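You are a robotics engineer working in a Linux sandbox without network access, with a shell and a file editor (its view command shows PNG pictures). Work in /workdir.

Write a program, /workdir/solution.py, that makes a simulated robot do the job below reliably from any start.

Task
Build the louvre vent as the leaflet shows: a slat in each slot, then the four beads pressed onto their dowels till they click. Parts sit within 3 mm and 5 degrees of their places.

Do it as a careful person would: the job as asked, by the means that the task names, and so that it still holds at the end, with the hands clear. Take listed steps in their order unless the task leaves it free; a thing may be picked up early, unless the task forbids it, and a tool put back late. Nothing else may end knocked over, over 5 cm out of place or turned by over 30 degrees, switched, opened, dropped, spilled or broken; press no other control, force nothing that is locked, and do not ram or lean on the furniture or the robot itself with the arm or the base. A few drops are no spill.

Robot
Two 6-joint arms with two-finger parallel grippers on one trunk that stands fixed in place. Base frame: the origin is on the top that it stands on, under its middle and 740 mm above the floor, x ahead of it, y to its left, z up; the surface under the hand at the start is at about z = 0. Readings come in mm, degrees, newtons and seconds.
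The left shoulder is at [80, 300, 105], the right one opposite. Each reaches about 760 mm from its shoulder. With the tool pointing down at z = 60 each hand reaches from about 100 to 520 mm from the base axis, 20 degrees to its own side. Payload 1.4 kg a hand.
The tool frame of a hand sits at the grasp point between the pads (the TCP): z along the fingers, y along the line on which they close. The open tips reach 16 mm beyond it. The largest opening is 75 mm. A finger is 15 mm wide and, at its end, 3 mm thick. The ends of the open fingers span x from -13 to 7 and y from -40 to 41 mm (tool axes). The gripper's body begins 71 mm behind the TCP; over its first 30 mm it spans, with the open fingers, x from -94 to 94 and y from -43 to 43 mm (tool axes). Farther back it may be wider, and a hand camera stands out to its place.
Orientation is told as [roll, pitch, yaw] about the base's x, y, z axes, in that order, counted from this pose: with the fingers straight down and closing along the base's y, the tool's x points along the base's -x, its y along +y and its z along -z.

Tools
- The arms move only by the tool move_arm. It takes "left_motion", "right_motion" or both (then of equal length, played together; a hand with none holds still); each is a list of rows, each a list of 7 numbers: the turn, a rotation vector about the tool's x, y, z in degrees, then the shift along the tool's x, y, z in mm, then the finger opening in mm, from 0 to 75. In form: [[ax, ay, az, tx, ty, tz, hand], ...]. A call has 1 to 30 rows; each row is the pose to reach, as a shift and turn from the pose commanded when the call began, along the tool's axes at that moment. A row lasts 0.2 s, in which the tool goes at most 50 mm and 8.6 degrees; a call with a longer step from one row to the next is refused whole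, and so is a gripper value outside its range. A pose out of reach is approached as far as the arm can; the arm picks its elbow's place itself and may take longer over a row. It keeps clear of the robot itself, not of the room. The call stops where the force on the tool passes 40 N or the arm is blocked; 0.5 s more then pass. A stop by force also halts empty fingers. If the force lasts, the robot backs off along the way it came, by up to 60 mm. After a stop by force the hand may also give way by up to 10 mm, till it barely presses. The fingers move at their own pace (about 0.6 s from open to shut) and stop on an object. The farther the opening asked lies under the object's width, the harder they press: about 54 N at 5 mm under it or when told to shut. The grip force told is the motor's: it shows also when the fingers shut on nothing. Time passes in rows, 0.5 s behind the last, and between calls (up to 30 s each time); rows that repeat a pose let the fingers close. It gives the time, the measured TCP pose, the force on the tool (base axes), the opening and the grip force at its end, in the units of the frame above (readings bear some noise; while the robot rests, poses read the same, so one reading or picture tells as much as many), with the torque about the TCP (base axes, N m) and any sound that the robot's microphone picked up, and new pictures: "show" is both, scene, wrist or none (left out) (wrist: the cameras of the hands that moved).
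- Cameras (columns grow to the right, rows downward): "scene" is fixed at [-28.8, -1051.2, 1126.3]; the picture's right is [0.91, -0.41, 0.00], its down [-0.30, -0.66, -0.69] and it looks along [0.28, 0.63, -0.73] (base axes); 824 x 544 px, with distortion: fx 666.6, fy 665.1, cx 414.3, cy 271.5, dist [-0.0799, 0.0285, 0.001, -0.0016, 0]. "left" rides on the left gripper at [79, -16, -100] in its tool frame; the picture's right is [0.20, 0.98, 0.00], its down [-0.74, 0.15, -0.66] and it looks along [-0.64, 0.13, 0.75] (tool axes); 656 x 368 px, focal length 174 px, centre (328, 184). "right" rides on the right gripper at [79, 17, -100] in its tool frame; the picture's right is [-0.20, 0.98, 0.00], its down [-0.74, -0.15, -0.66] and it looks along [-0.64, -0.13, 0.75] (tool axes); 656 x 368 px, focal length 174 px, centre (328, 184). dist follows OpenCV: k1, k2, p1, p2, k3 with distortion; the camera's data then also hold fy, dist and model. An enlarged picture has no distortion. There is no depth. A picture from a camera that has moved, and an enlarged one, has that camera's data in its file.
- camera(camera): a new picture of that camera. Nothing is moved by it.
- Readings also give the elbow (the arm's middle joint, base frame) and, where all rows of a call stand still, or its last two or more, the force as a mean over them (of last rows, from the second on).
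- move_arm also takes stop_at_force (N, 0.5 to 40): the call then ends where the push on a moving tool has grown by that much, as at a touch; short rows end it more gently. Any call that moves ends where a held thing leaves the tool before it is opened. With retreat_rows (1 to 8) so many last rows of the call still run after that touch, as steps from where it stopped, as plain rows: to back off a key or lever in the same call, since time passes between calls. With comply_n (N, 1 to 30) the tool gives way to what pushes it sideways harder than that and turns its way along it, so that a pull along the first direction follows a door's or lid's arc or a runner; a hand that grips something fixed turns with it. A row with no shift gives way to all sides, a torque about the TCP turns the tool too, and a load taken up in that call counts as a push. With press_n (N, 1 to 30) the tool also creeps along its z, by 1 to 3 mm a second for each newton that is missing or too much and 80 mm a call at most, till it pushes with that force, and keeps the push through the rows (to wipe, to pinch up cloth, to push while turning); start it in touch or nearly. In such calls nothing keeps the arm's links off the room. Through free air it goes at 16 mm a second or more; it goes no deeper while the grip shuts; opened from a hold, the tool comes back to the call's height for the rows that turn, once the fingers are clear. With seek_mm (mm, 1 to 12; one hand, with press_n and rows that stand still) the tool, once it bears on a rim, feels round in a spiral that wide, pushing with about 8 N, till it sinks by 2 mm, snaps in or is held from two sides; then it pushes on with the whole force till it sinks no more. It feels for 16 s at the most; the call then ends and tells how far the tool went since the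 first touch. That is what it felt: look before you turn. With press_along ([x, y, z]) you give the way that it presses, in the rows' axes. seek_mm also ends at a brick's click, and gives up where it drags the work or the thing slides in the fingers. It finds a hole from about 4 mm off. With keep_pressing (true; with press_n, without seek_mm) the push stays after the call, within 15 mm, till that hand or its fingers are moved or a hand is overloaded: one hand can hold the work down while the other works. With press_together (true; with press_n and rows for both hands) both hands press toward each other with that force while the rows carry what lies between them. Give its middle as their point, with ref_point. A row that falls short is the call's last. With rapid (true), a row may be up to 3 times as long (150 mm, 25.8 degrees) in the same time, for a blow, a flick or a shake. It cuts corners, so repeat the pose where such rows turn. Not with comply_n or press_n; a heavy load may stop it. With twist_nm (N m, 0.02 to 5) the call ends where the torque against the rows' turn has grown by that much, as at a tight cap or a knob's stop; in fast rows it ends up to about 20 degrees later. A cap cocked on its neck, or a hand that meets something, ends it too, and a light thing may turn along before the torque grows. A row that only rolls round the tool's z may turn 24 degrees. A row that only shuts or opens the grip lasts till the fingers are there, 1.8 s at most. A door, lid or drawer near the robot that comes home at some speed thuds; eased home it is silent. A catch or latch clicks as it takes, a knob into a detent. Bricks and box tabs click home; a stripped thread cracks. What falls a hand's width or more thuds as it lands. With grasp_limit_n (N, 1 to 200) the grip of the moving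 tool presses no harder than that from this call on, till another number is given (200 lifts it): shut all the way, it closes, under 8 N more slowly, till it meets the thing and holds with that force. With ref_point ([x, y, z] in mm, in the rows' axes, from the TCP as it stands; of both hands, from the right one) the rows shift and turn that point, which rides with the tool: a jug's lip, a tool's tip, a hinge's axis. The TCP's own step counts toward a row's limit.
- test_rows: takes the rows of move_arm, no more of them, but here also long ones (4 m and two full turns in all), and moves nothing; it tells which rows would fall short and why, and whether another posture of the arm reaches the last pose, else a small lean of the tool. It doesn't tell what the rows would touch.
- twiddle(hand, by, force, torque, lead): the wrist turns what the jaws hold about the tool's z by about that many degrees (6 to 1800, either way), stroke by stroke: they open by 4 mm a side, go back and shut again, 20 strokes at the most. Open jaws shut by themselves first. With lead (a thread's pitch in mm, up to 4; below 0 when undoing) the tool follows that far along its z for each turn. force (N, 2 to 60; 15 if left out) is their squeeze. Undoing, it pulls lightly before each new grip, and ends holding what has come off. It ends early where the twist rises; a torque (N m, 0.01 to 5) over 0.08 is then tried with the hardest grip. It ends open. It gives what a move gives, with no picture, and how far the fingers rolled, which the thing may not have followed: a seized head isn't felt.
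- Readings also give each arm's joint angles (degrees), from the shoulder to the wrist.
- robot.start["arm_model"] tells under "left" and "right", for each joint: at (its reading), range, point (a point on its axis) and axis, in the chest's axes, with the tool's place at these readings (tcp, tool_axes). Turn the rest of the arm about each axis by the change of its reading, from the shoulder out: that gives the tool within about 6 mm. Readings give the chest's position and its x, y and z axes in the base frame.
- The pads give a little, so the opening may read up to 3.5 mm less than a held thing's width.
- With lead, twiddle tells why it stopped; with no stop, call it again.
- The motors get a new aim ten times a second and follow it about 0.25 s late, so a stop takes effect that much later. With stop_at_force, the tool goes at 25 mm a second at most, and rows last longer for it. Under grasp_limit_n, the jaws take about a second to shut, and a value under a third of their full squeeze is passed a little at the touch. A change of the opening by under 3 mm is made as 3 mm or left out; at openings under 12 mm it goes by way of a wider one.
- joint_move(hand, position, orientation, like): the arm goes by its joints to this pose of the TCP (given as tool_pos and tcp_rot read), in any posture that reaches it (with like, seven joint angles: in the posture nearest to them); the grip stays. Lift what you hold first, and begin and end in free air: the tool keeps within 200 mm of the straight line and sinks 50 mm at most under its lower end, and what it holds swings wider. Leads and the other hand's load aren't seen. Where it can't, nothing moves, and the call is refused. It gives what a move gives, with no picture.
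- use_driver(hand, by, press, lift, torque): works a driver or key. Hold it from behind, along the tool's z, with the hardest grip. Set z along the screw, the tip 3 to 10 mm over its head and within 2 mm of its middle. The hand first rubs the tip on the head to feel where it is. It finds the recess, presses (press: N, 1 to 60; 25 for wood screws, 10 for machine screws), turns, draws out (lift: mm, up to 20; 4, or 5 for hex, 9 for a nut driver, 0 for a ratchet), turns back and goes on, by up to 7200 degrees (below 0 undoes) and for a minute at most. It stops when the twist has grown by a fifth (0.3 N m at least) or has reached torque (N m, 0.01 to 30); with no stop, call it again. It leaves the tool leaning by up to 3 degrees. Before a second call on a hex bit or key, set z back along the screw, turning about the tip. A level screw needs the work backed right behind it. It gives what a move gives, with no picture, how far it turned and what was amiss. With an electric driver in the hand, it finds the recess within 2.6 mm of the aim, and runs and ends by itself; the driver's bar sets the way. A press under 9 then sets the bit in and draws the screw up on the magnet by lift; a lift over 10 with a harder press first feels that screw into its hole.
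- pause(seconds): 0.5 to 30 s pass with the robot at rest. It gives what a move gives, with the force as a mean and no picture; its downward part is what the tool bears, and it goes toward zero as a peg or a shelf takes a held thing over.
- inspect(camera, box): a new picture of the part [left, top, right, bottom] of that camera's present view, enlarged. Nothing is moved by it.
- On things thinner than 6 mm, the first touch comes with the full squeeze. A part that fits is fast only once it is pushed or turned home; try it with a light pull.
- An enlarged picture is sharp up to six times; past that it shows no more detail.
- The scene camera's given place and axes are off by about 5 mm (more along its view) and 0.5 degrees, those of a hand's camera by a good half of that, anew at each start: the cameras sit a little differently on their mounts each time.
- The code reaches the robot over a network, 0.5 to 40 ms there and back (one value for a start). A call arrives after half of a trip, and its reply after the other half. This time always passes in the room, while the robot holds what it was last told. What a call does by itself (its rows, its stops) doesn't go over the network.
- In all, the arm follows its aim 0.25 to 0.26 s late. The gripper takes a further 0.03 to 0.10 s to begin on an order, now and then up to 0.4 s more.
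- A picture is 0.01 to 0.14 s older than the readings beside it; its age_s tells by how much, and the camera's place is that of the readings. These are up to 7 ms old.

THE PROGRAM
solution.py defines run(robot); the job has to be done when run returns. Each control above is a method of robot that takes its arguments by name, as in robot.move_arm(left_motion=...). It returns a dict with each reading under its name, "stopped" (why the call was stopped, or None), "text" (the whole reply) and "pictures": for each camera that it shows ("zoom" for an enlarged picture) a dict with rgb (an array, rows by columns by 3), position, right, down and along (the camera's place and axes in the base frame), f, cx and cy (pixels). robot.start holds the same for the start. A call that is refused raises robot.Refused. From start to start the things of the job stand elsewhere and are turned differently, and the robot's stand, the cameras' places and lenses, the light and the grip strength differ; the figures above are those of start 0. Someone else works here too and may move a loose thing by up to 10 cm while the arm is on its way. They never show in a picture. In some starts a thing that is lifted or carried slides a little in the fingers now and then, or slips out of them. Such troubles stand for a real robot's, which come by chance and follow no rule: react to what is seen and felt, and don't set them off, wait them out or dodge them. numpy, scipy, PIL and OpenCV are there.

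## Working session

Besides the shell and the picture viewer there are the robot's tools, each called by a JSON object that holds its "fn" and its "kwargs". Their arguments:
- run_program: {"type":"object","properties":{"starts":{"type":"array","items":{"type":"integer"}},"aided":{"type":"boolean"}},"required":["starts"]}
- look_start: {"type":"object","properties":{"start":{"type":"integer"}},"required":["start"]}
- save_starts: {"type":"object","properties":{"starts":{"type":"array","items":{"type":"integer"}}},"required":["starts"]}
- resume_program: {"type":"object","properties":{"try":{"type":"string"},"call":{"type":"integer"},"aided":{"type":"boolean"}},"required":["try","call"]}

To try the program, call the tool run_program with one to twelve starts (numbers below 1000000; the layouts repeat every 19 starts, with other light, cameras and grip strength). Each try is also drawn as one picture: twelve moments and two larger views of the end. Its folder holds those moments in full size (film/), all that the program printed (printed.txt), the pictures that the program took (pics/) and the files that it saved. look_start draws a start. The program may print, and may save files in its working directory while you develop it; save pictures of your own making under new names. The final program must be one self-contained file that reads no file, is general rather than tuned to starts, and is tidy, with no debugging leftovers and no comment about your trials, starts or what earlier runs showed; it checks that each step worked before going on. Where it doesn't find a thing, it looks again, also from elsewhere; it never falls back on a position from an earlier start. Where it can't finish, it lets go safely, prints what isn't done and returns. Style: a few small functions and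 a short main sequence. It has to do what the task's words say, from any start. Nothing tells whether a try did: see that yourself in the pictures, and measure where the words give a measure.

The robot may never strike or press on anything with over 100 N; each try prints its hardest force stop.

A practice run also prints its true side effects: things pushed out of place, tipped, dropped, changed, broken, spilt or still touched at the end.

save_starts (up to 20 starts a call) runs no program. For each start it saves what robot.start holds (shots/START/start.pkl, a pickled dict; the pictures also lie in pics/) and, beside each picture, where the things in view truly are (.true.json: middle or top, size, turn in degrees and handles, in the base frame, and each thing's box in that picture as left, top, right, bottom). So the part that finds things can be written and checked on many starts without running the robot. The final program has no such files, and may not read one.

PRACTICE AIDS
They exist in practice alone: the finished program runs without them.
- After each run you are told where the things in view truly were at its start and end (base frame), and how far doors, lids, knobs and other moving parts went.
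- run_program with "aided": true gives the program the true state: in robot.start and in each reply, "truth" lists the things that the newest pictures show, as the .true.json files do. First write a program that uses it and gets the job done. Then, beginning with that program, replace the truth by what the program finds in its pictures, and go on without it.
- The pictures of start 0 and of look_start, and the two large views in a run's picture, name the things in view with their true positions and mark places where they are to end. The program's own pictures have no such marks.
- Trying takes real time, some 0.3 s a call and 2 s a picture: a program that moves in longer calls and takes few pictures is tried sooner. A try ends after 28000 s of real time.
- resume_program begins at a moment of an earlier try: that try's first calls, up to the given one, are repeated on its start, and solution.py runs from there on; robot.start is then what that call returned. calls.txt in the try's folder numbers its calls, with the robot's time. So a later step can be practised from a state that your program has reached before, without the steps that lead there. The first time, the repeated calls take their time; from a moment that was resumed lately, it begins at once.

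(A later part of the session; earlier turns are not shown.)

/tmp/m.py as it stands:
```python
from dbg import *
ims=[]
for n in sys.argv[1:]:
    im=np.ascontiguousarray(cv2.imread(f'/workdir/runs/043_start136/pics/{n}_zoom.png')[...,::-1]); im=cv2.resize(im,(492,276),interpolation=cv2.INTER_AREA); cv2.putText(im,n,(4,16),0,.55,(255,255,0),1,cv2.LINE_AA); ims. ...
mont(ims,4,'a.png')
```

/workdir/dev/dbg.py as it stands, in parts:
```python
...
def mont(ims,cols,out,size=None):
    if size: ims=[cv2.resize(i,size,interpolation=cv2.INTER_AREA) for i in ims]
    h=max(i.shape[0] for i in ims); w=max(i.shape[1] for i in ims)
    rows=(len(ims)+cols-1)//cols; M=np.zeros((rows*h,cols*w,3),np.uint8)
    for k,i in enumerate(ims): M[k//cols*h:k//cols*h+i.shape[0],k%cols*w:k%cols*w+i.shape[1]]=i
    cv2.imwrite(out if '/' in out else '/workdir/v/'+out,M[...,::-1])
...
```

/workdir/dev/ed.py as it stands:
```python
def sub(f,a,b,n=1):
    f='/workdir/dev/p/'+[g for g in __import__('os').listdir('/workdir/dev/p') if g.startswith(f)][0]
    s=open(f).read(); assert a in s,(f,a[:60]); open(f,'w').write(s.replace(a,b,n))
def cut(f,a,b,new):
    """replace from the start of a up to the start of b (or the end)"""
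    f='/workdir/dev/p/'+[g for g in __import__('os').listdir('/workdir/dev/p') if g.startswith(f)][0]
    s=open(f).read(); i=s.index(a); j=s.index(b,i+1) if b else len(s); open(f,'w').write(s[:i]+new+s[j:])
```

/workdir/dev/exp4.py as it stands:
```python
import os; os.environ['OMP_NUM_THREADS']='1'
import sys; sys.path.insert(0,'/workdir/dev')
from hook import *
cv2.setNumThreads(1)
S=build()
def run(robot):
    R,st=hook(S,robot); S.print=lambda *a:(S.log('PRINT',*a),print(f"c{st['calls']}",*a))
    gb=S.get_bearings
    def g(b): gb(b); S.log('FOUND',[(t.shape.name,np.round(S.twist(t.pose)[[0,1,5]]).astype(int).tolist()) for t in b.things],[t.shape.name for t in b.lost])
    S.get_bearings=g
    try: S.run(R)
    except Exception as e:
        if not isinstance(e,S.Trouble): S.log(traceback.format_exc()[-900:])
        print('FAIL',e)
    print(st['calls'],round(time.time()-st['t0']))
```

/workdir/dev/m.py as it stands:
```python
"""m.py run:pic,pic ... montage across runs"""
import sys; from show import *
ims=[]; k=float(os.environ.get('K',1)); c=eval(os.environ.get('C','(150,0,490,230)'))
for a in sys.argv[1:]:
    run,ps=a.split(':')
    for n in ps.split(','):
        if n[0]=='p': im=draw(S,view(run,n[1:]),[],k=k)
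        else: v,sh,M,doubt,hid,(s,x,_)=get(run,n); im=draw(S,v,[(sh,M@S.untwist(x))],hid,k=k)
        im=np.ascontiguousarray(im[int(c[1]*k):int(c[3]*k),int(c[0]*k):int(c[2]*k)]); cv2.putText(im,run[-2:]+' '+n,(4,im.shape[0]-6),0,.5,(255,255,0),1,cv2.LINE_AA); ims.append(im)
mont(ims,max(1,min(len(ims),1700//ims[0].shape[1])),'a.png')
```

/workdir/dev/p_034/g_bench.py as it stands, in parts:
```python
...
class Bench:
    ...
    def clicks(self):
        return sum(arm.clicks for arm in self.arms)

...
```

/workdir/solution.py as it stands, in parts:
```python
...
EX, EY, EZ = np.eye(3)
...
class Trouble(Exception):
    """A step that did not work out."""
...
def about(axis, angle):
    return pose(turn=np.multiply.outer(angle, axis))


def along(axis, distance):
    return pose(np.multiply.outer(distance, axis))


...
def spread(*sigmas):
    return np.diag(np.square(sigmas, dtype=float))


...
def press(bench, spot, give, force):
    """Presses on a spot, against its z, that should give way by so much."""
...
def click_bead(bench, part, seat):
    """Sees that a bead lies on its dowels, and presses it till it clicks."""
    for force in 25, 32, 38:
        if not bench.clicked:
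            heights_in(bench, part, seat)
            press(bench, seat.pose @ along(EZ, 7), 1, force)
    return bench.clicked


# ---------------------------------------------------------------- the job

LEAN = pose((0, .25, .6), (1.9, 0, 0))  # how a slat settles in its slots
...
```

View /workdir/v/a.png

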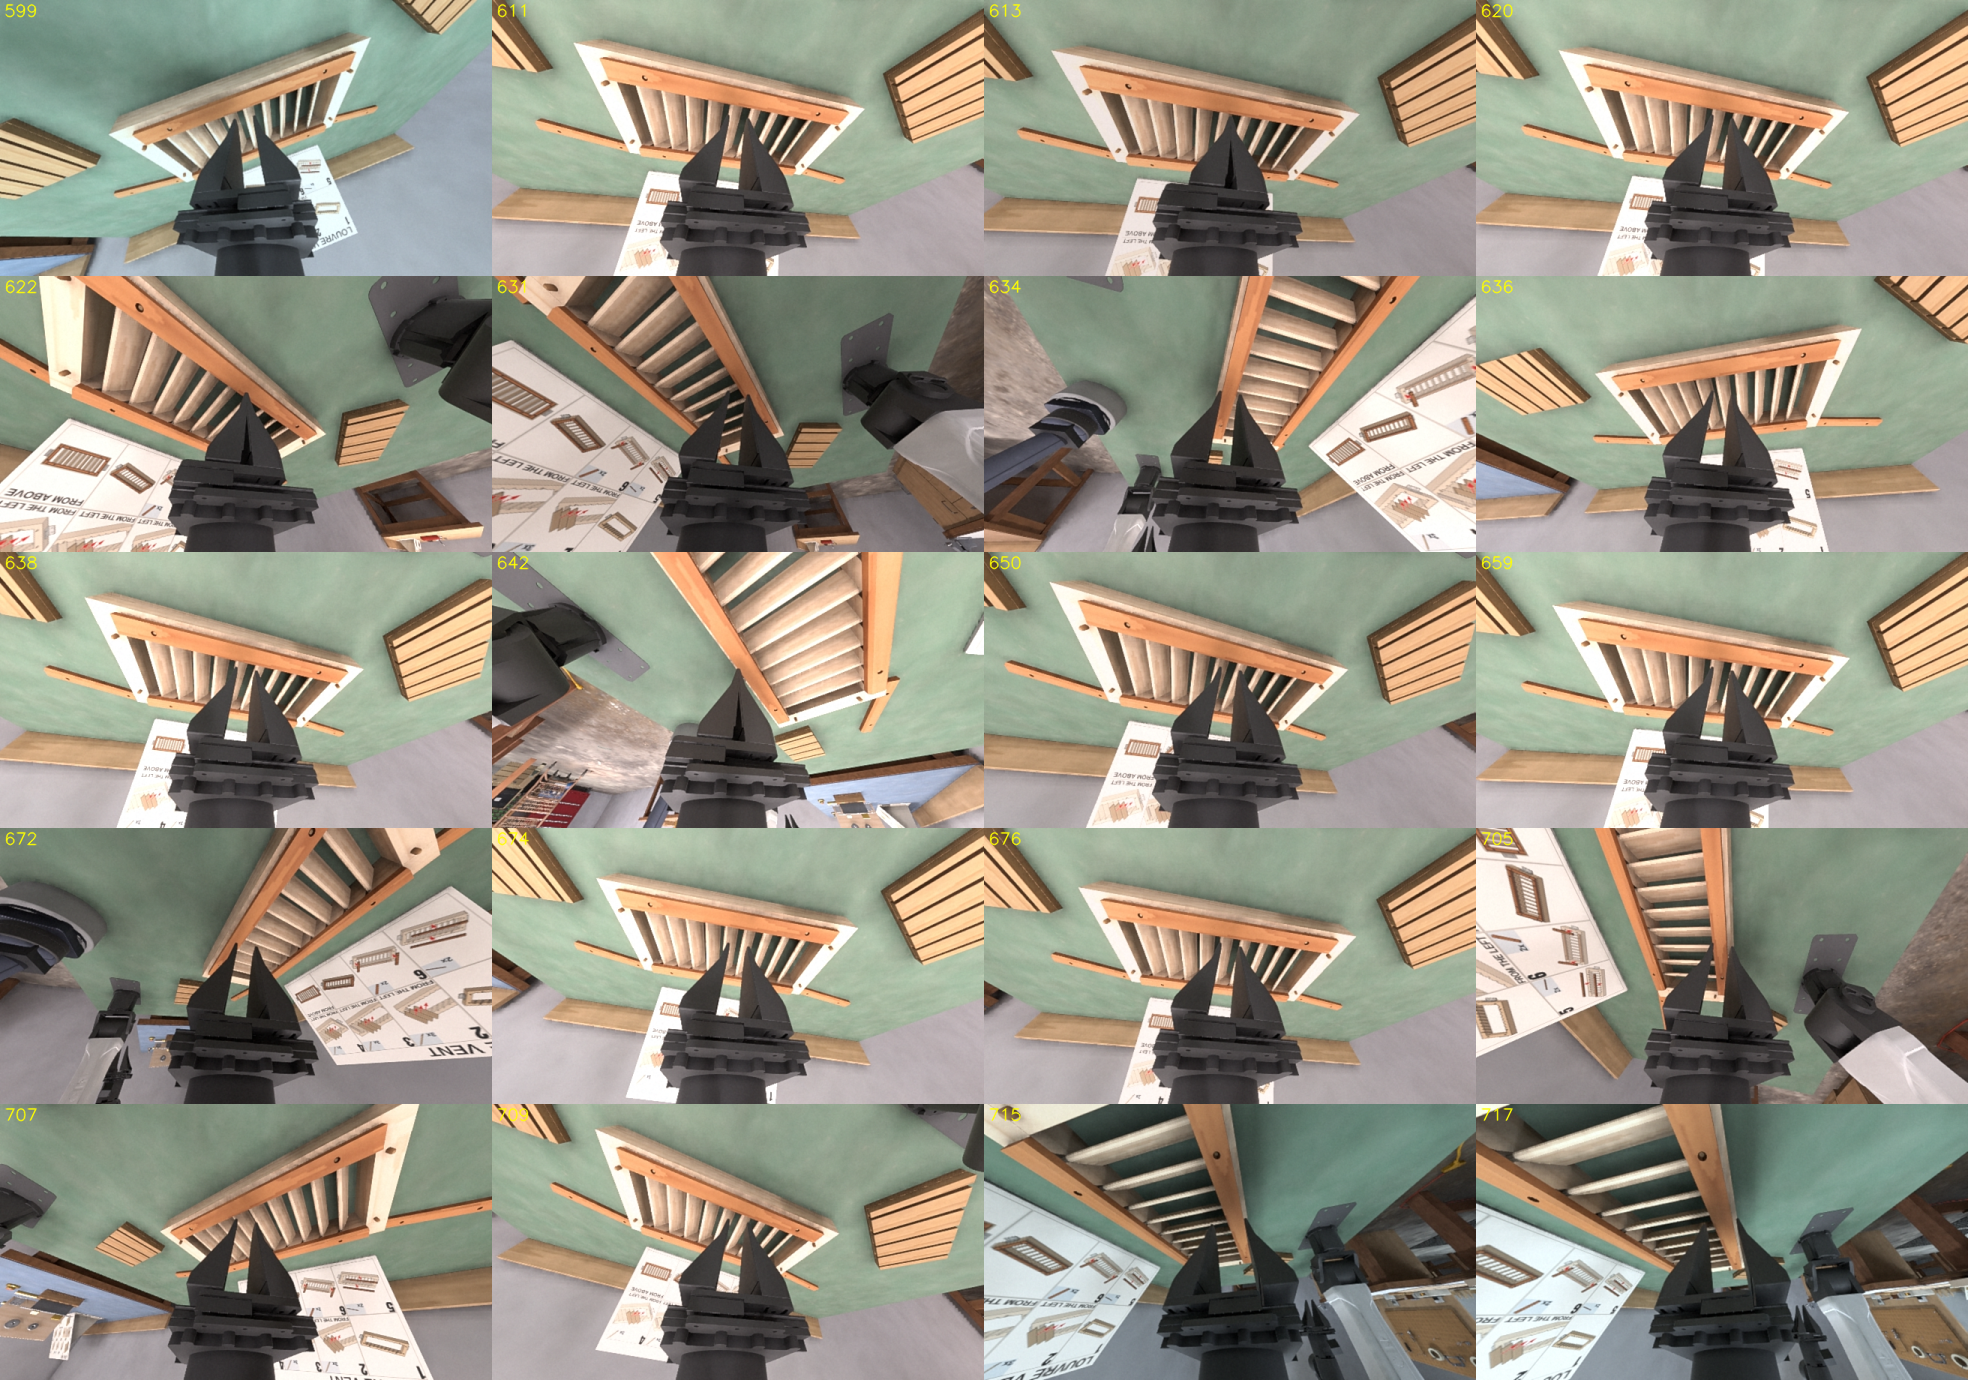

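```bash
cd /workdir/dev; ls /workdir/runs/043_start136/pics/*_zoom.png | sed 's/.*pics.//;s/_zoom.png//' | sort -n | awk '$1>515 && $1<600' | tr '\n' ' '; PYTHONPATH=.:$PYTHONPATH python3 /tmp/m.py $(ls /workdir/runs/043_start136/pics/*_zoom.png | sed 's/.*pics.//;s/_zoom.png//' | sort -n | awk '$1>525 && $1<575' | tail -12) 724 727 730 732 734 736 738 750; cat > /tmp/m2.py <<'EOF'
from dbg import *
ims=[]
for n,(x,y) in (('561',(330,110)),('577',(330,110)),('717',(310,110)),('727',(330,110)),('750',(330,110)),('765',(330,110))):
    im=cv2.imread(f'/workdir/runs/043_start136/pics/{n}_zoom.png')[...,::-1][0:220,x-110:x+110]; im=cv2.resize(im,None,fx=2.5,fy=2.5,interpolation=cv2.INTER_CUBIC); cv2.putText(im,n,(4,16),0,.55,(255,255,0),1,cv2.LINE_AA); ims.append(im)
mont(ims,3,'b.png')
EOF
PYTHONPATH=.:$PYTHONPATH python3 /tmp/m2.py
```

```text
518 521 532 534 542 547 549 553 558 561 572 574 577 580 583 594 599 
```

View /workdir/v/a.png

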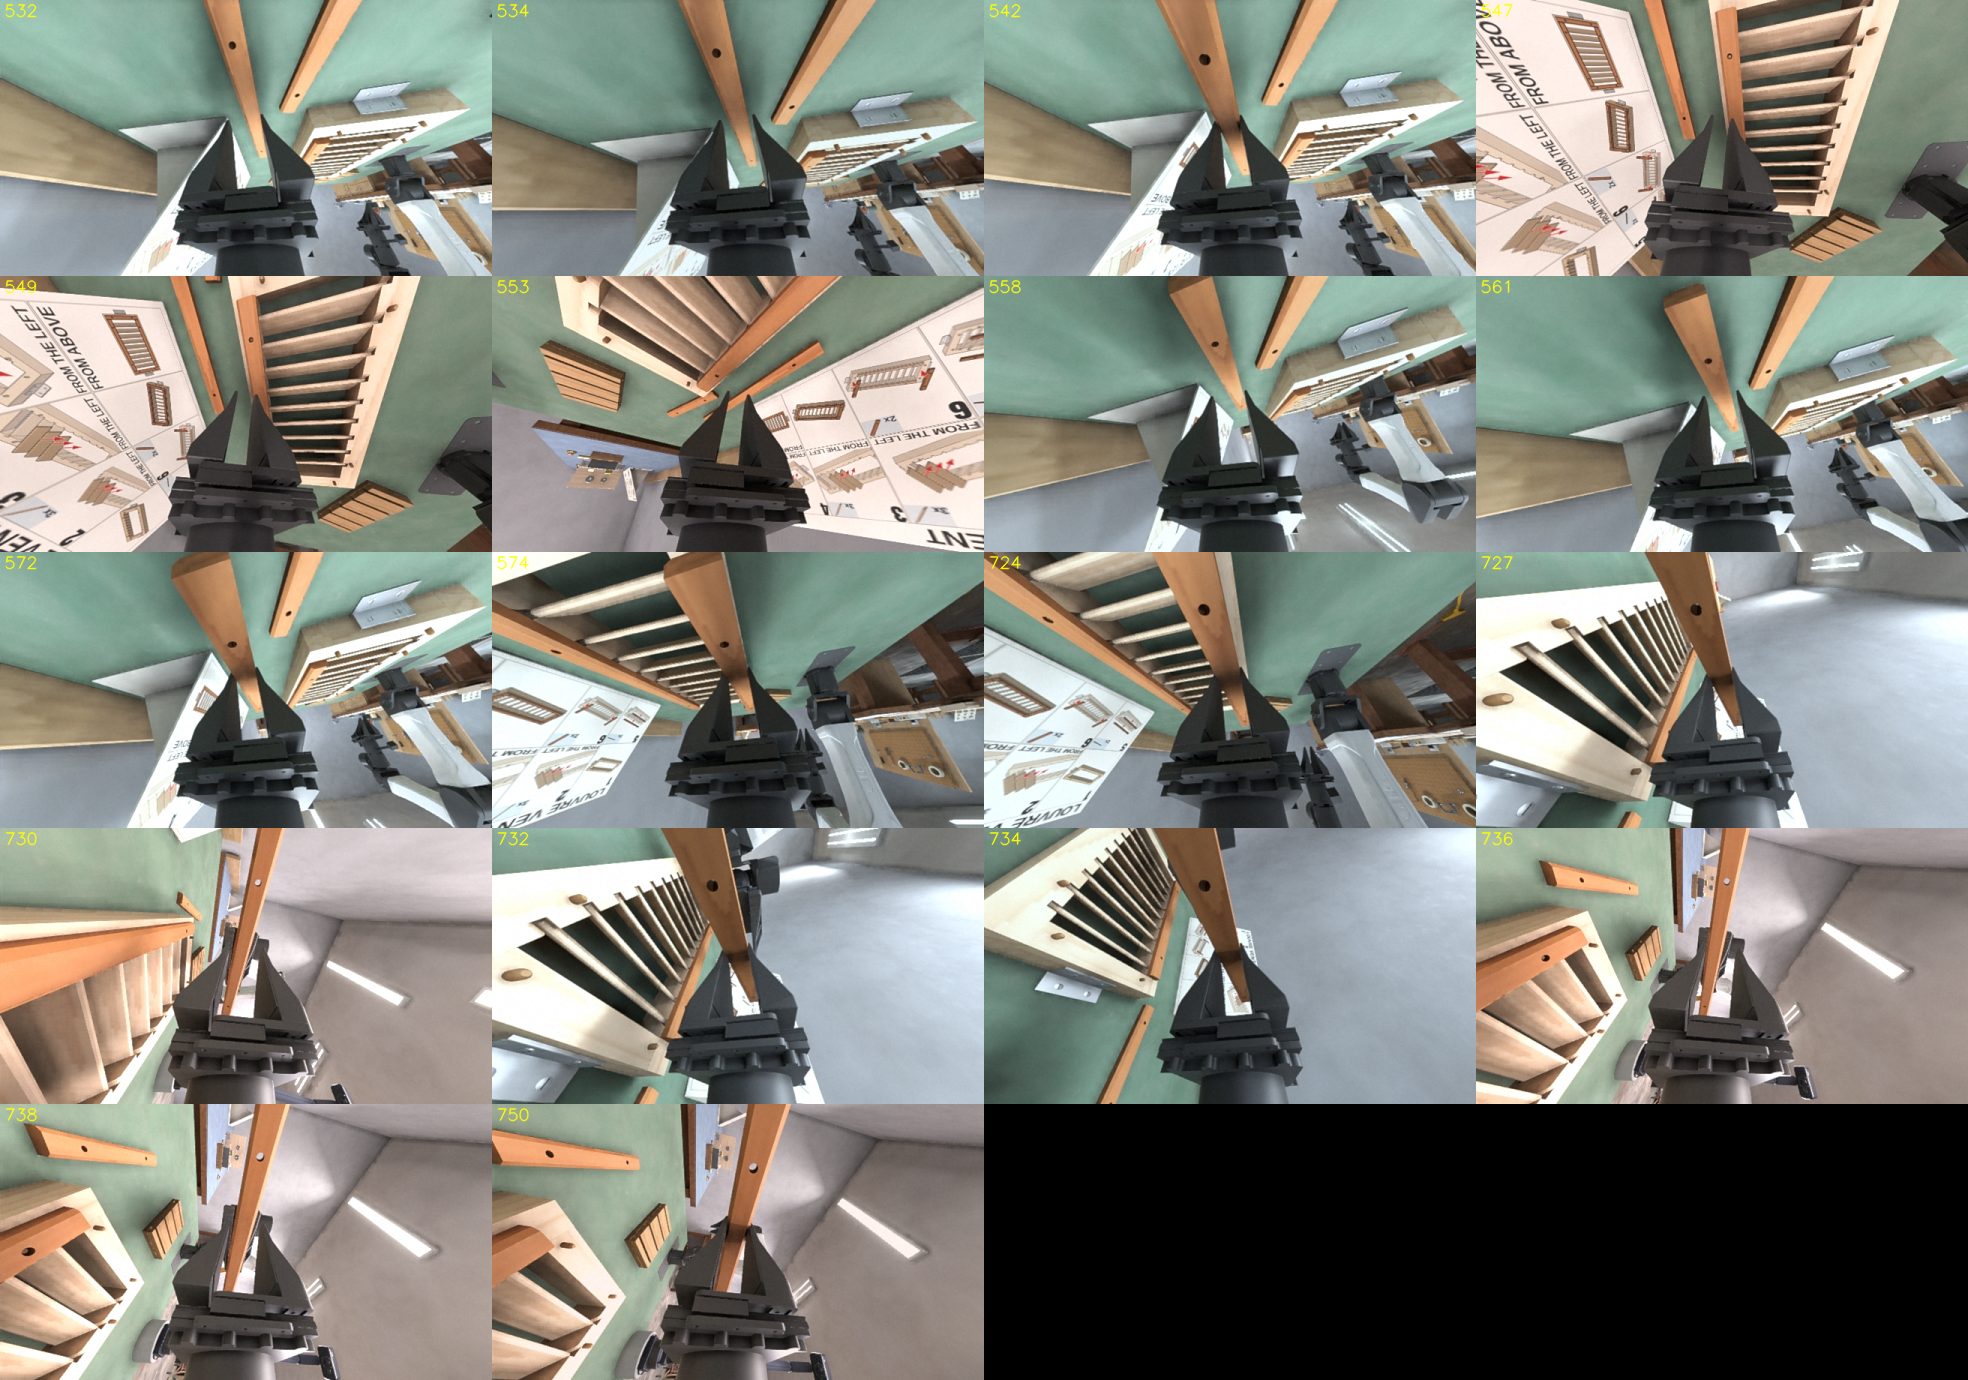

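View /workdir/v/b.png

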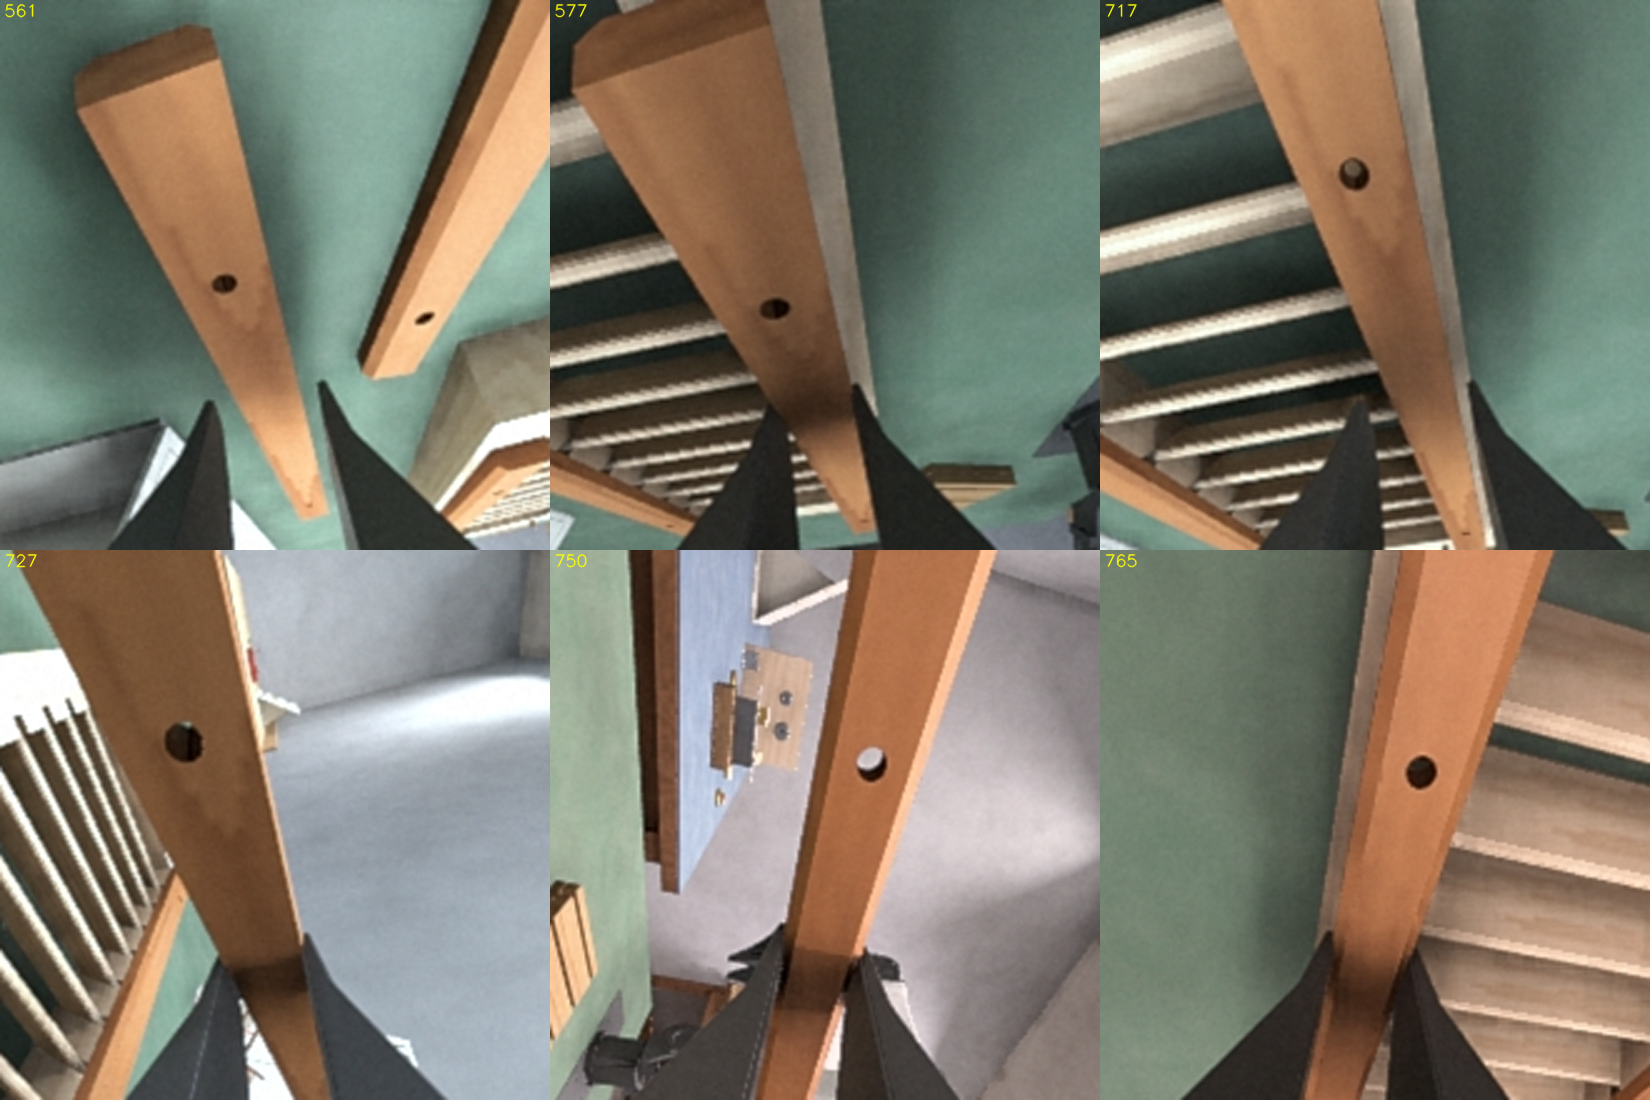

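```bash
cd /workdir/dev; cat > /tmp/e.py <<'EOF'
from ed import *
sub('h','''    """Sees that a bead lies on its dowels, and presses it till it clicks."""
''','''    """Sees that a bead lies on its dowels, and presses it till it clicks. A stray one that won't has to be turned over."""
''')
sub('h','''            press(bench, seat.pose @ along(EZ, 7), 1, force)
    return bench.clicked
''','''            press(bench, seat.pose @ along(EZ, 7), 1, force)
    if part.stray and not bench.clicked:
        part.pose, part.doubt = part.pose @ about(EX, 180), spread(2, 2, 2, 2, 1, 1)
        raise Trouble(f"the {part.shape.name} seems to lie upside down")
    return bench.clicked
''')
EOF
PYTHONPATH=.:$PYTHONPATH python3 /tmp/e.py; diff -r p p_038; grep -l -E "slipped|sat badly" /workdir/runs/*/printed.txt | xargs grep -c -E "slipped"; echo "exec(open('/workdir/dev/exp4.py').read())" > /workdir/solution.py
```

```text
diff -r p/h_skills.py p_038/h_skills.py
225c225
<     """Sees that a bead lies on its dowels, and presses it till it clicks. A stray one that won't has to be turned over."""
---
>     """Sees that a bead lies on its dowels, and presses it till it clicks."""
230,232d229
<     if part.stray and not bench.clicked:
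<         part.pose, part.doubt = part.pose @ about(EX, 180), spread(2, 2, 2, 2, 1, 1)
<         raise Trouble(f"the {part.shape.name} seems to lie upside down")
/workdir/runs/026_start57/printed.txt:1
/workdir/runs/026_start62/printed.txt:1
/workdir/runs/026_start66/printed.txt:1
/workdir/runs/030_start69/printed.txt:1
/workdir/runs/030_start73/printed.txt:0
/workdir/runs/030_start75/printed.txt:0
/workdir/runs/030_start84/printed.txt:0
/workdir/runs/034_start96/printed.txt:1
/workdir/runs/034_start98/printed.txt:0
/workdir/runs/043_start136/printed.txt:1
```

```bash
cd /workdir; cat solution.py | head -20; ls dev dev/p; diff -r dev/p dev/p_038; md5sum dev/solution_038.py; ls runs | tail -20
```

```text
exec(open('/workdir/dev/exp4.py').read())
dev:
V.pkl
V2.pkl
V3.pkl
__pycache__
ana5.py
bundle.py
bundle2.py
bundle3.py
dbg.py
drops.py
ed.py
errm.py
exp1.py
exp2.py
exp3.py
exp4.py
exp5.py
exp6.py
exp7.py
exp8.py
feas.py
final.py
fing.py
fing2.py
fitv.py
fric.py
hook.py
hset.py
lg.sh
lq.sh
m.py
mock.py
mont.py
p
p_022
p_025
p_026b
p_030
p_033
p_034
p_036
p_038
reach.py
seats.txt
show.py
slips.py
solution_038.py
sset.py
t1.py
t10.py
t11.py
t12.py
t13.py
t14.py
t15.py
t16.py
t17.py
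t18.py
t19.py
t2.py
t20.py
t21.py
t22.py
t23.py
t24.py
t25.py
t26.py
t27.py
t28.py
t29.py
t3.py
t30.py
t31.py
t31b.py
t32.py
t33.py
t34.py
t35.py
t36.py
t37.py
t38.py
t39.py
t4.py
t40.py
t5.py
t6.py
t7.py
t8.py
t9.py
truth.py
vis.py
xlib.py

dev/p:
a_geo.py
b_shapes.py
c_vision.py
d_kin.py
e_arm.py
f_plan.py
g_bench.py
h_skills.py
i_main.py
diff -r dev/p/h_skills.py dev/p_038/h_skills.py
225c225
<     """Sees that a bead lies on its dowels, and presses it till it clicks. A stray one that won't has to be turned over."""
---
>     """Sees that a bead lies on its dowels, and presses it till it clicks."""
230,232d229
<     if part.stray and not bench.clicked:
<         part.pose, part.doubt = part.pose @ about(EX, 180), spread(2, 2, 2, 2, 1, 1)
<         raise Trouble(f"the {part.shape.name} seems to lie upside down")
ef1c15ea7b5280941de525609a2132e6  dev/solution_038.py
038_start122
038_start123
038_start124
038_start125
039_start116
040_start117
041_start116
042_start117
043_start126
043_start127
043_start128
043_start129
043_start130
043_start131
043_start132
043_start133
043_start134
043_start136
043_start139
043_start141
```

```bash
cd /workdir; cat dev/exp4.py; cat dev/p/h_skills.py; cat dev/p/i_main.py
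```

```text
import os; os.environ['OMP_NUM_THREADS']='1'
import sys; sys.path.insert(0,'/workdir/dev')
from hook import *
cv2.setNumThreads(1)
S=build()
def run(robot):
    R,st=hook(S,robot); S.print=lambda *a:(S.log('PRINT',*a),print(f"c{st['calls']}",*a))
    gb=S.get_bearings
    def g(b): gb(b); S.log('FOUND',[(t.shape.name,np.round(S.twist(t.pose)[[0,1,5]]).astype(int).tolist()) for t in b.things],[t.shape.name for t in b.lost])
    S.get_bearings=g
    try: S.run(R)
    except Exception as e:
        if not isinstance(e,S.Trouble): S.log(traceback.format_exc()[-900:])
        print('FAIL',e)
    print(st['calls'],round(time.time()-st['t0']))


# ---------------------------------------------------------------- handling parts

def sight(bench, arm, thing):
    """Makes sure of a thing that is about to be gripped. A bead that lies plainly on the bench has to fit well."""
    awkward = thing.stray or thing is bench.other(arm).load
    demands = (.4,) if awkward else (.6,) if isinstance(thing, Holder) else (.74, 1.1)
    if not arm.see(arm.view(), thing, bench.around(arm, thing), *demands):
        raise Lost(thing, "is not where it was")


def inspect_load(bench, arm):
    """Sees how the load sits in the hand; if that can't be told, it is laid down to be taken anew."""
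    part = arm.load
    if not any(arm.see_load(arm.view(), bench.around(arm, part)) for _ in range(2)):
        set_aside(bench, arm)
        raise Lost(part, "sat badly in the hand")


def close_in(bench, arm, source, part, grip):
    """Comes at a part by sight of what it is in, and shuts the fingers on it; or else draws back."""
    def tool_at(distance):
        return source.pose @ hold @ along(EZ, -distance)
    hold, gap = inv(source.pose) @ part.pose @ inv(grip), gap_for(part.shape, grip)
    arm.slide(tool_at(26), gap=gap)
    sight(bench, arm, source)
    arm.settle(tool_at(22))
    if not arm.slide(tool_at(0), 25, stop_at_force=20)["stopped"]:
        arm.settle(tool_at(0), 1.5)
        arm.fingers(0)
        if -4.5 < arm.opening - width_in(part.shape, grip) < 2.5:
            arm.load, arm.grip = part, grip
            return
        arm.fingers(max(gap, arm.opening + 8))
    arm.slide(tool_at(HOVER))
    raise Lost(source, "couldn't be gripped")


def let_go(arm, back):
    """Opens the fingers and draws them back."""
    arm.load = None
    arm.fingers(max(arm.opening + 11, 18))
    arm.slide(along(back, 35) @ arm.tool())


def take(bench, sources, seat):
    """Picks up a part for the seat, and gives the arm that holds it."""
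    arm, source, part, grip = plan_pick(bench, bench.arms, sources, seat)
    park(bench, bench.other(arm))
    travel(bench, arm, part.pose @ inv(grip) @ along(EZ, -HOVER), gap_for(part.shape, grip))
    sight(bench, arm, source)
    arm, source, part, grip = plan_pick(bench, [arm], [source], seat)
    travel(bench, arm, part.pose @ inv(grip) @ along(EZ, -HOVER))
    close_in(bench, arm, source, part, grip)
    lift = HOVER
    if part is not source:
        source.give(part)
        bench.loose.append(part)
        lift += norm(grip[:3, 3])  # should the slat swing down in the fingers, it must not reach its groove again
    arm.slide(along(EZ, lift) @ arm.tool())
    inspect_load(bench, arm)
    return arm


def set_aside(bench, arm, seat=None):
    """Lays the load down at a free place nearby, or toward a seat."""
    part, place = arm.load, plan_aside(bench, arm, (seat or arm.load).pose)
    travel(bench, arm, along(EZ, HOVER) @ place @ inv(arm.grip))
    arm.slide(place @ inv(arm.grip), 25, stop_at_force=15)
    let_go(arm, EZ)
    part.pose, part.doubt = place, spread(3, 3, 3, 1, 1, 1)


def hand_over(bench, giver, seat):
    """Passes the load to the other hand, and gives that arm."""
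    taker, part = bench.other(giver), giver.load
    meeting, grip = plan_meeting(bench, giver, seat)
    travel(bench, giver, meeting @ inv(giver.grip))
    inspect_load(bench, giver)
    travel(bench, taker, part.pose @ inv(grip) @ along(EZ, -HOVER), gap_for(part.shape, grip))
    part.doubt = spread(4, 4, 4, 2, 2, 2)
    sight(bench, taker, part)
    close_in(bench, taker, part, part, grip)
    let_go(giver, -giver.tool()[:3, 2])
    park(bench, giver)
    inspect_load(bench, taker)
    return taker


def misfit(shape, goal, M):
    """For both ends of a part, how far they are from where the goal has them: along it, beside it and above it."""
    ends = shape.half * [(-.8, 0, -1), (.8, 0, -1)]
    return (apply(inv(goal) @ M, ends) - ends).T


def gauge(bench, arm, goal, check_grip=False):
    """How far the load is from where this tool pose would have it."""
    view, meant = arm.view(), goal @ arm.grip
    if check_grip and not arm.see_load(view, bench.around(arm, arm.load)):
        raise Trouble(f"the {arm.load.shape.name} doesn't show in the hand")
    if not arm.see(view, bench.frame, bench.around(arm, bench.frame)):
        raise Trouble("the frame doesn't show")
    return misfit(arm.load.shape, meant, arm.load.pose)


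def drops_home(arm, seat):
    """Lets the slat drop its last bit and feels whether it has gone down; if it hasn't, it is held again."""
    part, goal = arm.load, hand_at(seat, arm.grip, *seat.stages[-1])
    just_over = along(seat.pose[:3, 2], SLAT.half[2] + 5 - apply(inv(seat.pose) @ goal, 16 * EZ)[2]) @ goal
    for _ in range(2):
        arm.slide(goal, 20, stop_at_force=20)
        if misfit(SLAT, goal @ arm.grip, part.pose)[2].mean() > 10:
            break
        arm.load = None
        arm.fingers(18)
        arm.slide(just_over, 20)
        arm.fingers(0)
        if arm.opening < 1.5:
            return True
        arm.load = part


def slot_in(bench, arm, seat):
    """Dips the slat's near end into its slot, leans it on the slot's end, then works the other end in."""
    dip, slope, shift = seat.stages[1]
    for height, allowed in zip((13, 7, 4, 3.5, 3, 2.5), (0, 0, 1.2, 1.2, 1.4, 1.8)):
        goal = hand_at(seat, arm.grip, height, slope, shift)
        arm.slide(goal, 20)
        if (abs(gauge(bench, arm, goal)).T < allowed * np.array([1.5, 1, 2])).all():
            stages = [(height, slope, shift) for height in (1, -1, -3.5, dip)] + [(dip, slope / k, 1.8) for k in (1, 2, 4)]
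            for stage in stages + [(dip, .7, 3, 1.5), (dip, 0, 3, -1.5), (dip - 3, 0, 0)]:
                arm.slide(hand_at(seat, arm.grip, *stage), 15, stop_at_force=25)
            return drops_home(arm, seat)


def peg_on(bench, arm, seat):
    """Brings the bead to rest just over its dowels, then wiggles it onto them."""
    wiggle = 1.5
    for height, allowed in zip((10, 4, 4, 4, 4, 4, 4, 4), (0, .8, .8, 1, 1.2, 1.5, 1.5, 1.5)):
        goal = hand_at(seat, arm.grip, height)
        arm.slide(goal, 20)
        arm.settle(goal)
        if norm(gauge(bench, arm, goal, True)[:2], axis=0).max() < allowed:
            stages = [(-1.5 - k / 4, 0, *turned(about(EZ, 150 * k), min(k, wiggle) * EX)[:2]) for k in range(9)]
            for stage in stages + seat.stages[-1:]:
                goal = hand_at(seat, arm.grip, *stage)
                arm.slide(goal, 15, stop_at_force=25)
            if abs(gauge(bench, arm, goal, True)).max() < 4.5:
                return True
            wiggle += 1


def offer(bench, arm, seat):
    """Lines the load up with its seat by sight, and lowers it in; or else draws it back."""
    park(bench, bench.other(arm))
    travel(bench, arm, hand_at(seat, arm.grip, *seat.stages[0]) @ along(EY, -10 * arm.sign))
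    gauge(bench, arm, arm.tool(), True)
    try:
        if not (slot_in if seat.shape is SLAT else peg_on)(bench, arm, seat):
            raise Trouble(f"the {seat.shape.name} didn't go in")
    except Trouble:
        height = apply(inv(seat.pose), (arm.tool() @ arm.grip)[:3, 3])[2]
        arm.slide(along(seat.pose[:3, 2], seat.entry + 35 - height) @ arm.tool(), 30)
        raise


def heights_in(bench, part, seat):
    """Looks at a part that was let go, and tells how far its ends stand above the seat."""
    arm = min(bench.arms, key=lambda arm: norm((arm.tool() - seat.pose)[:3, 3]))
    from_aside = (seat.shape is SHORT_BEAD) * 90 * np.sign((seat.pose - arm.foot)[1, 3])
    look_at(bench, arm, seat.pose[:3, 3], (0, 0, from_aside), 75)
    view = arm.view()
    part.pose, part.doubt = seat.pose @ along(EZ, 2), spread(1.5, 1, 7, 2, 2, .7)
    arm.see(view, bench.frame, bench.around(arm, bench.frame))
    if not arm.see(view, part, bench.around(arm, part), least=.45 if seat.shape is SLAT else .3):
        raise Lost(part, "is not in its seat")
    off = misfit(seat.shape, seat.pose, part.pose)
    if abs(off[:2]).max() > 3.5 or off[2].max() > seat.entry - 5:
        raise Lost(part, "lies beside its seat")
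    return off[2]


@contextlib.contextmanager
def fingertips_at(bench, arm, tool):
    """Brings the shut fingertips to rest at a tool pose, and afterwards lifts them."""
    park(bench, bench.other(arm))
    travel(bench, arm, along(EZ, 25) @ tool, 0)
    arm.see(arm.view(), bench.frame, bench.around(arm, bench.frame))
    arm.slide(tool, 25, stop_at_force=20)
    arm.settle(tool, 1.5)
    yield
    arm.slide(along(EZ, 25) @ arm.tool() @ along(EZ, -POISE))


def press(bench, spot, give, force):
    """Presses on a spot, against its z, that should give way by so much."""
    cost, arm, tool = plan_touch(bench, spot)
    if np.isinf(cost):
        raise Trouble("no hand can press there")
    with fingertips_at(bench, arm, tool):
        arm.slide(along(spot[:3, 2], -POISE - give - .7 * force) @ tool, 10, stop_at_force=force)


def drag(bench, part):
    """Bears lightly on a part that can't be gripped where it lies, and draws it to a better place."""
    cost, arm, tool, shift = plan_drag(bench, part)
    if np.isfinite(cost):
        with fingertips_at(bench, arm, tool):
            arm.play(arm.solve(along(shift, np.linspace(0, 1, 12)) @ along(EZ, -POISE - 9) @ tool), stop_at_force=25)
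        part.pose = pose(shift - LAG * unit(shift)) @ part.pose


def sink_slat(bench, part, seat):
    """Sees that a slat has gone right down, and presses it if it has stuck on its way."""
    for force in 12.5, 16, 19, None:
        heights = heights_in(bench, part, seat)
        if heights.max() < 2.8:
            return True
        if force:
            press(bench, part.pose @ pose((30 * np.sign(heights[1] - heights[0]), 0, 18)), heights.mean(), force)


def click_bead(bench, part, seat):
    """Sees that a bead lies on its dowels, and presses it till it clicks. A stray one that won't has to be turned over."""
    for force in 25, 32, 38:
        if not bench.clicked:
            heights_in(bench, part, seat)
            press(bench, seat.pose @ along(EZ, 7), 1, force)
    if part.stray and not bench.clicked:
        part.pose, part.doubt = part.pose @ about(EX, 180), spread(2, 2, 2, 2, 1, 1)
        raise Trouble(f"the {part.shape.name} seems to lie upside down")
    return bench.clicked


# ---------------------------------------------------------------- the job

LEAN = pose((0, .25, .6), (1.9, 0, 0))  # how a slat settles in its slots


def seats_in(frame):
    """All places to be filled, in the leaflet's order. A stage is a height, a slope and a shift."""
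    slots = [frame @ pose((0, y, FRAME_TOP), (SLANT, 0, 0)) @ along(EZ, -24.4) for y in SLOT_YS]
    return ([Seat(SLAT, M, 42.4, [(25, 0, -30), (-7.5, 6, -2.5), (-32,)]) for M in slots]
            + [Seat(LONG_BEAD, frame @ pose((s * 76.5, 0, 46), (0, 0, 90)), 10, [(25,), (-6,)]) for s in (1, -1)]
            + [Seat(SHORT_BEAD, frame @ pose((0, s * 177, 46)), 10, [(25,), (-6,)]) for s in SIDES])


def in_the_way(bench):
    """The loose parts that lie on the frame or in it."""
    parts = [t for t in bench.loose if not isinstance(t, Holder)]
    axes = [apply(inv(bench.frame.pose) @ t.pose, np.linspace(-EX, EX, 9) * t.shape.half) for t in parts]
    return [t for t, axis in zip(parts, axes) if (abs(axis[:, :2]) < (95, 195)).all(1).any()]


def lies_in(seat, part):
    return part.shape is seat.shape and any(abs(misfit(part.shape, seat.pose, part.pose @ M)).max() < 3 for M in part.shape.alike)


def fetch(bench, sources, seat):
    """Picks up a part from one of the sources; if there is no grip to be had, one is moved and looked for anew."""
    if not sources:
        raise Trouble(f"no {seat.shape.name} is to be found")
    with contextlib.suppress(NoGrip):
        return take(bench, sources, seat)
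    source = sources[RANDOM.integers(len(sources))]
    if source.shape is seat.shape:
        drag(bench, source)
    raise Lost(source, "can't be gripped where it is")


def pick_for(bench, seat):
    """Clears the frame of other parts, and gives an arm that holds a part for the seat."""
    for part in in_the_way(bench):
        if part.shape is not seat.shape:
            set_aside(bench, fetch(bench, [part], Seat(part.shape, part.pose, 60, [(0,)])))
    return fetch(bench, in_the_way(bench) or [t for t in bench.loose if any(part.shape is seat.shape for part in t.parts())], seat)


def regrip(bench, arm, seat):
    """Passes the load from hand to hand till one holds it so that it can go into the seat, and gives that arm."""
    for patience in 3, 6, 100:
        costs = placing(bench, arm, seat.shape, arm.grip[None], seat)[0]
        if costs.min() < onward(bench, arm, seat.shape, seat)[1].min() + patience:
            arm.grip = arm.grip @ seat.shape.alike[costs.argmin()]
            return arm
        if patience < 100:
            arm = hand_over(bench, arm, seat)
    set_aside(bench, arm, seat)
    raise Trouble(f"no hand gets a fit grip on the {seat.shape.name}")


def resume(bench, seat):
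    """Gives the arm that still holds a part for the seat, if one does.
    Now and then a slat gets a new grip, and a bead is laid down to be looked at anew."""
    for arm in bench.arms:
        if part := arm.load:
            arm.fingers(0)
            if part.shape is not seat.shape or part.shape is not SLAT and bench.whim % 3 == 0:
                set_aside(bench, arm)
                return bench.lose(part)
            inspect_load(bench, arm)
            return hand_over(bench, arm, seat) if part.shape is SLAT and bench.whim % 2 else arm


def fit(bench, seat):
    """One attempt at filling a seat, from wherever the last one left off."""
    arm = resume(bench, seat)
    if not arm:
        search(bench, seat)
    part = None if arm else next((t for t in bench.loose if lies_in(seat, t)), None)
    if not part:
        arm = regrip(bench, arm or pick_for(bench, seat), seat)
        part = arm.load
        offer(bench, arm, seat)
        let_go(arm, seat.pose[:3, 2])
    if not (sink_slat if seat.shape is SLAT else click_bead)(bench, part, seat):
        raise Lost(part, "doesn't go home")
    bench.loose.remove(part)
    bench.frame.shape = bench.frame.shape.plus(part.shape, inv(bench.frame.pose) @ seat.pose @ (LEAN if part.shape is SLAT else pose()))


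def fill(bench, seat, attempts=10):
    bench.sounds.clear()
    for attempt in range(attempts):
        bench.whim = attempt
        try:
            return fit(bench, seat)
        except (Trouble, bench.robot.Refused) as trouble:
            if attempt == attempts - 1:
                raise
            print("Trying again:", trouble)
            if isinstance(trouble, Lost) and not any(arm.load is trouble.thing for arm in bench.arms):
                bench.lose(trouble.thing)


def wind_up(bench):
    """Lays down what is still held, and takes the hands away."""
    for arm in bench.arms:
        for step in (set_aside,) * bool(arm.load) + (park,):
            try:
                step(bench, arm)
            except (Trouble, bench.robot.Refused) as trouble:
                print(f"The {arm.side} arm stays where it is:", trouble)


def run(robot):
    bench, to_do = Bench(robot), [f"slat {k}" for k in range(1, 10)] + [f"{size} bead {k}" for size in ("long", "short") for k in (1, 2)]
    try:
        get_bearings(bench)
        for seat in seats_in(bench.frame.pose):
            fill(bench, seat)
            to_do.pop(0)
    except Exception as trouble:  # whatever it is, what is held has to be laid down
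        print(f"Stopped: {trouble}. Not done:", ", ".join(to_do))
    wind_up(bench)
```

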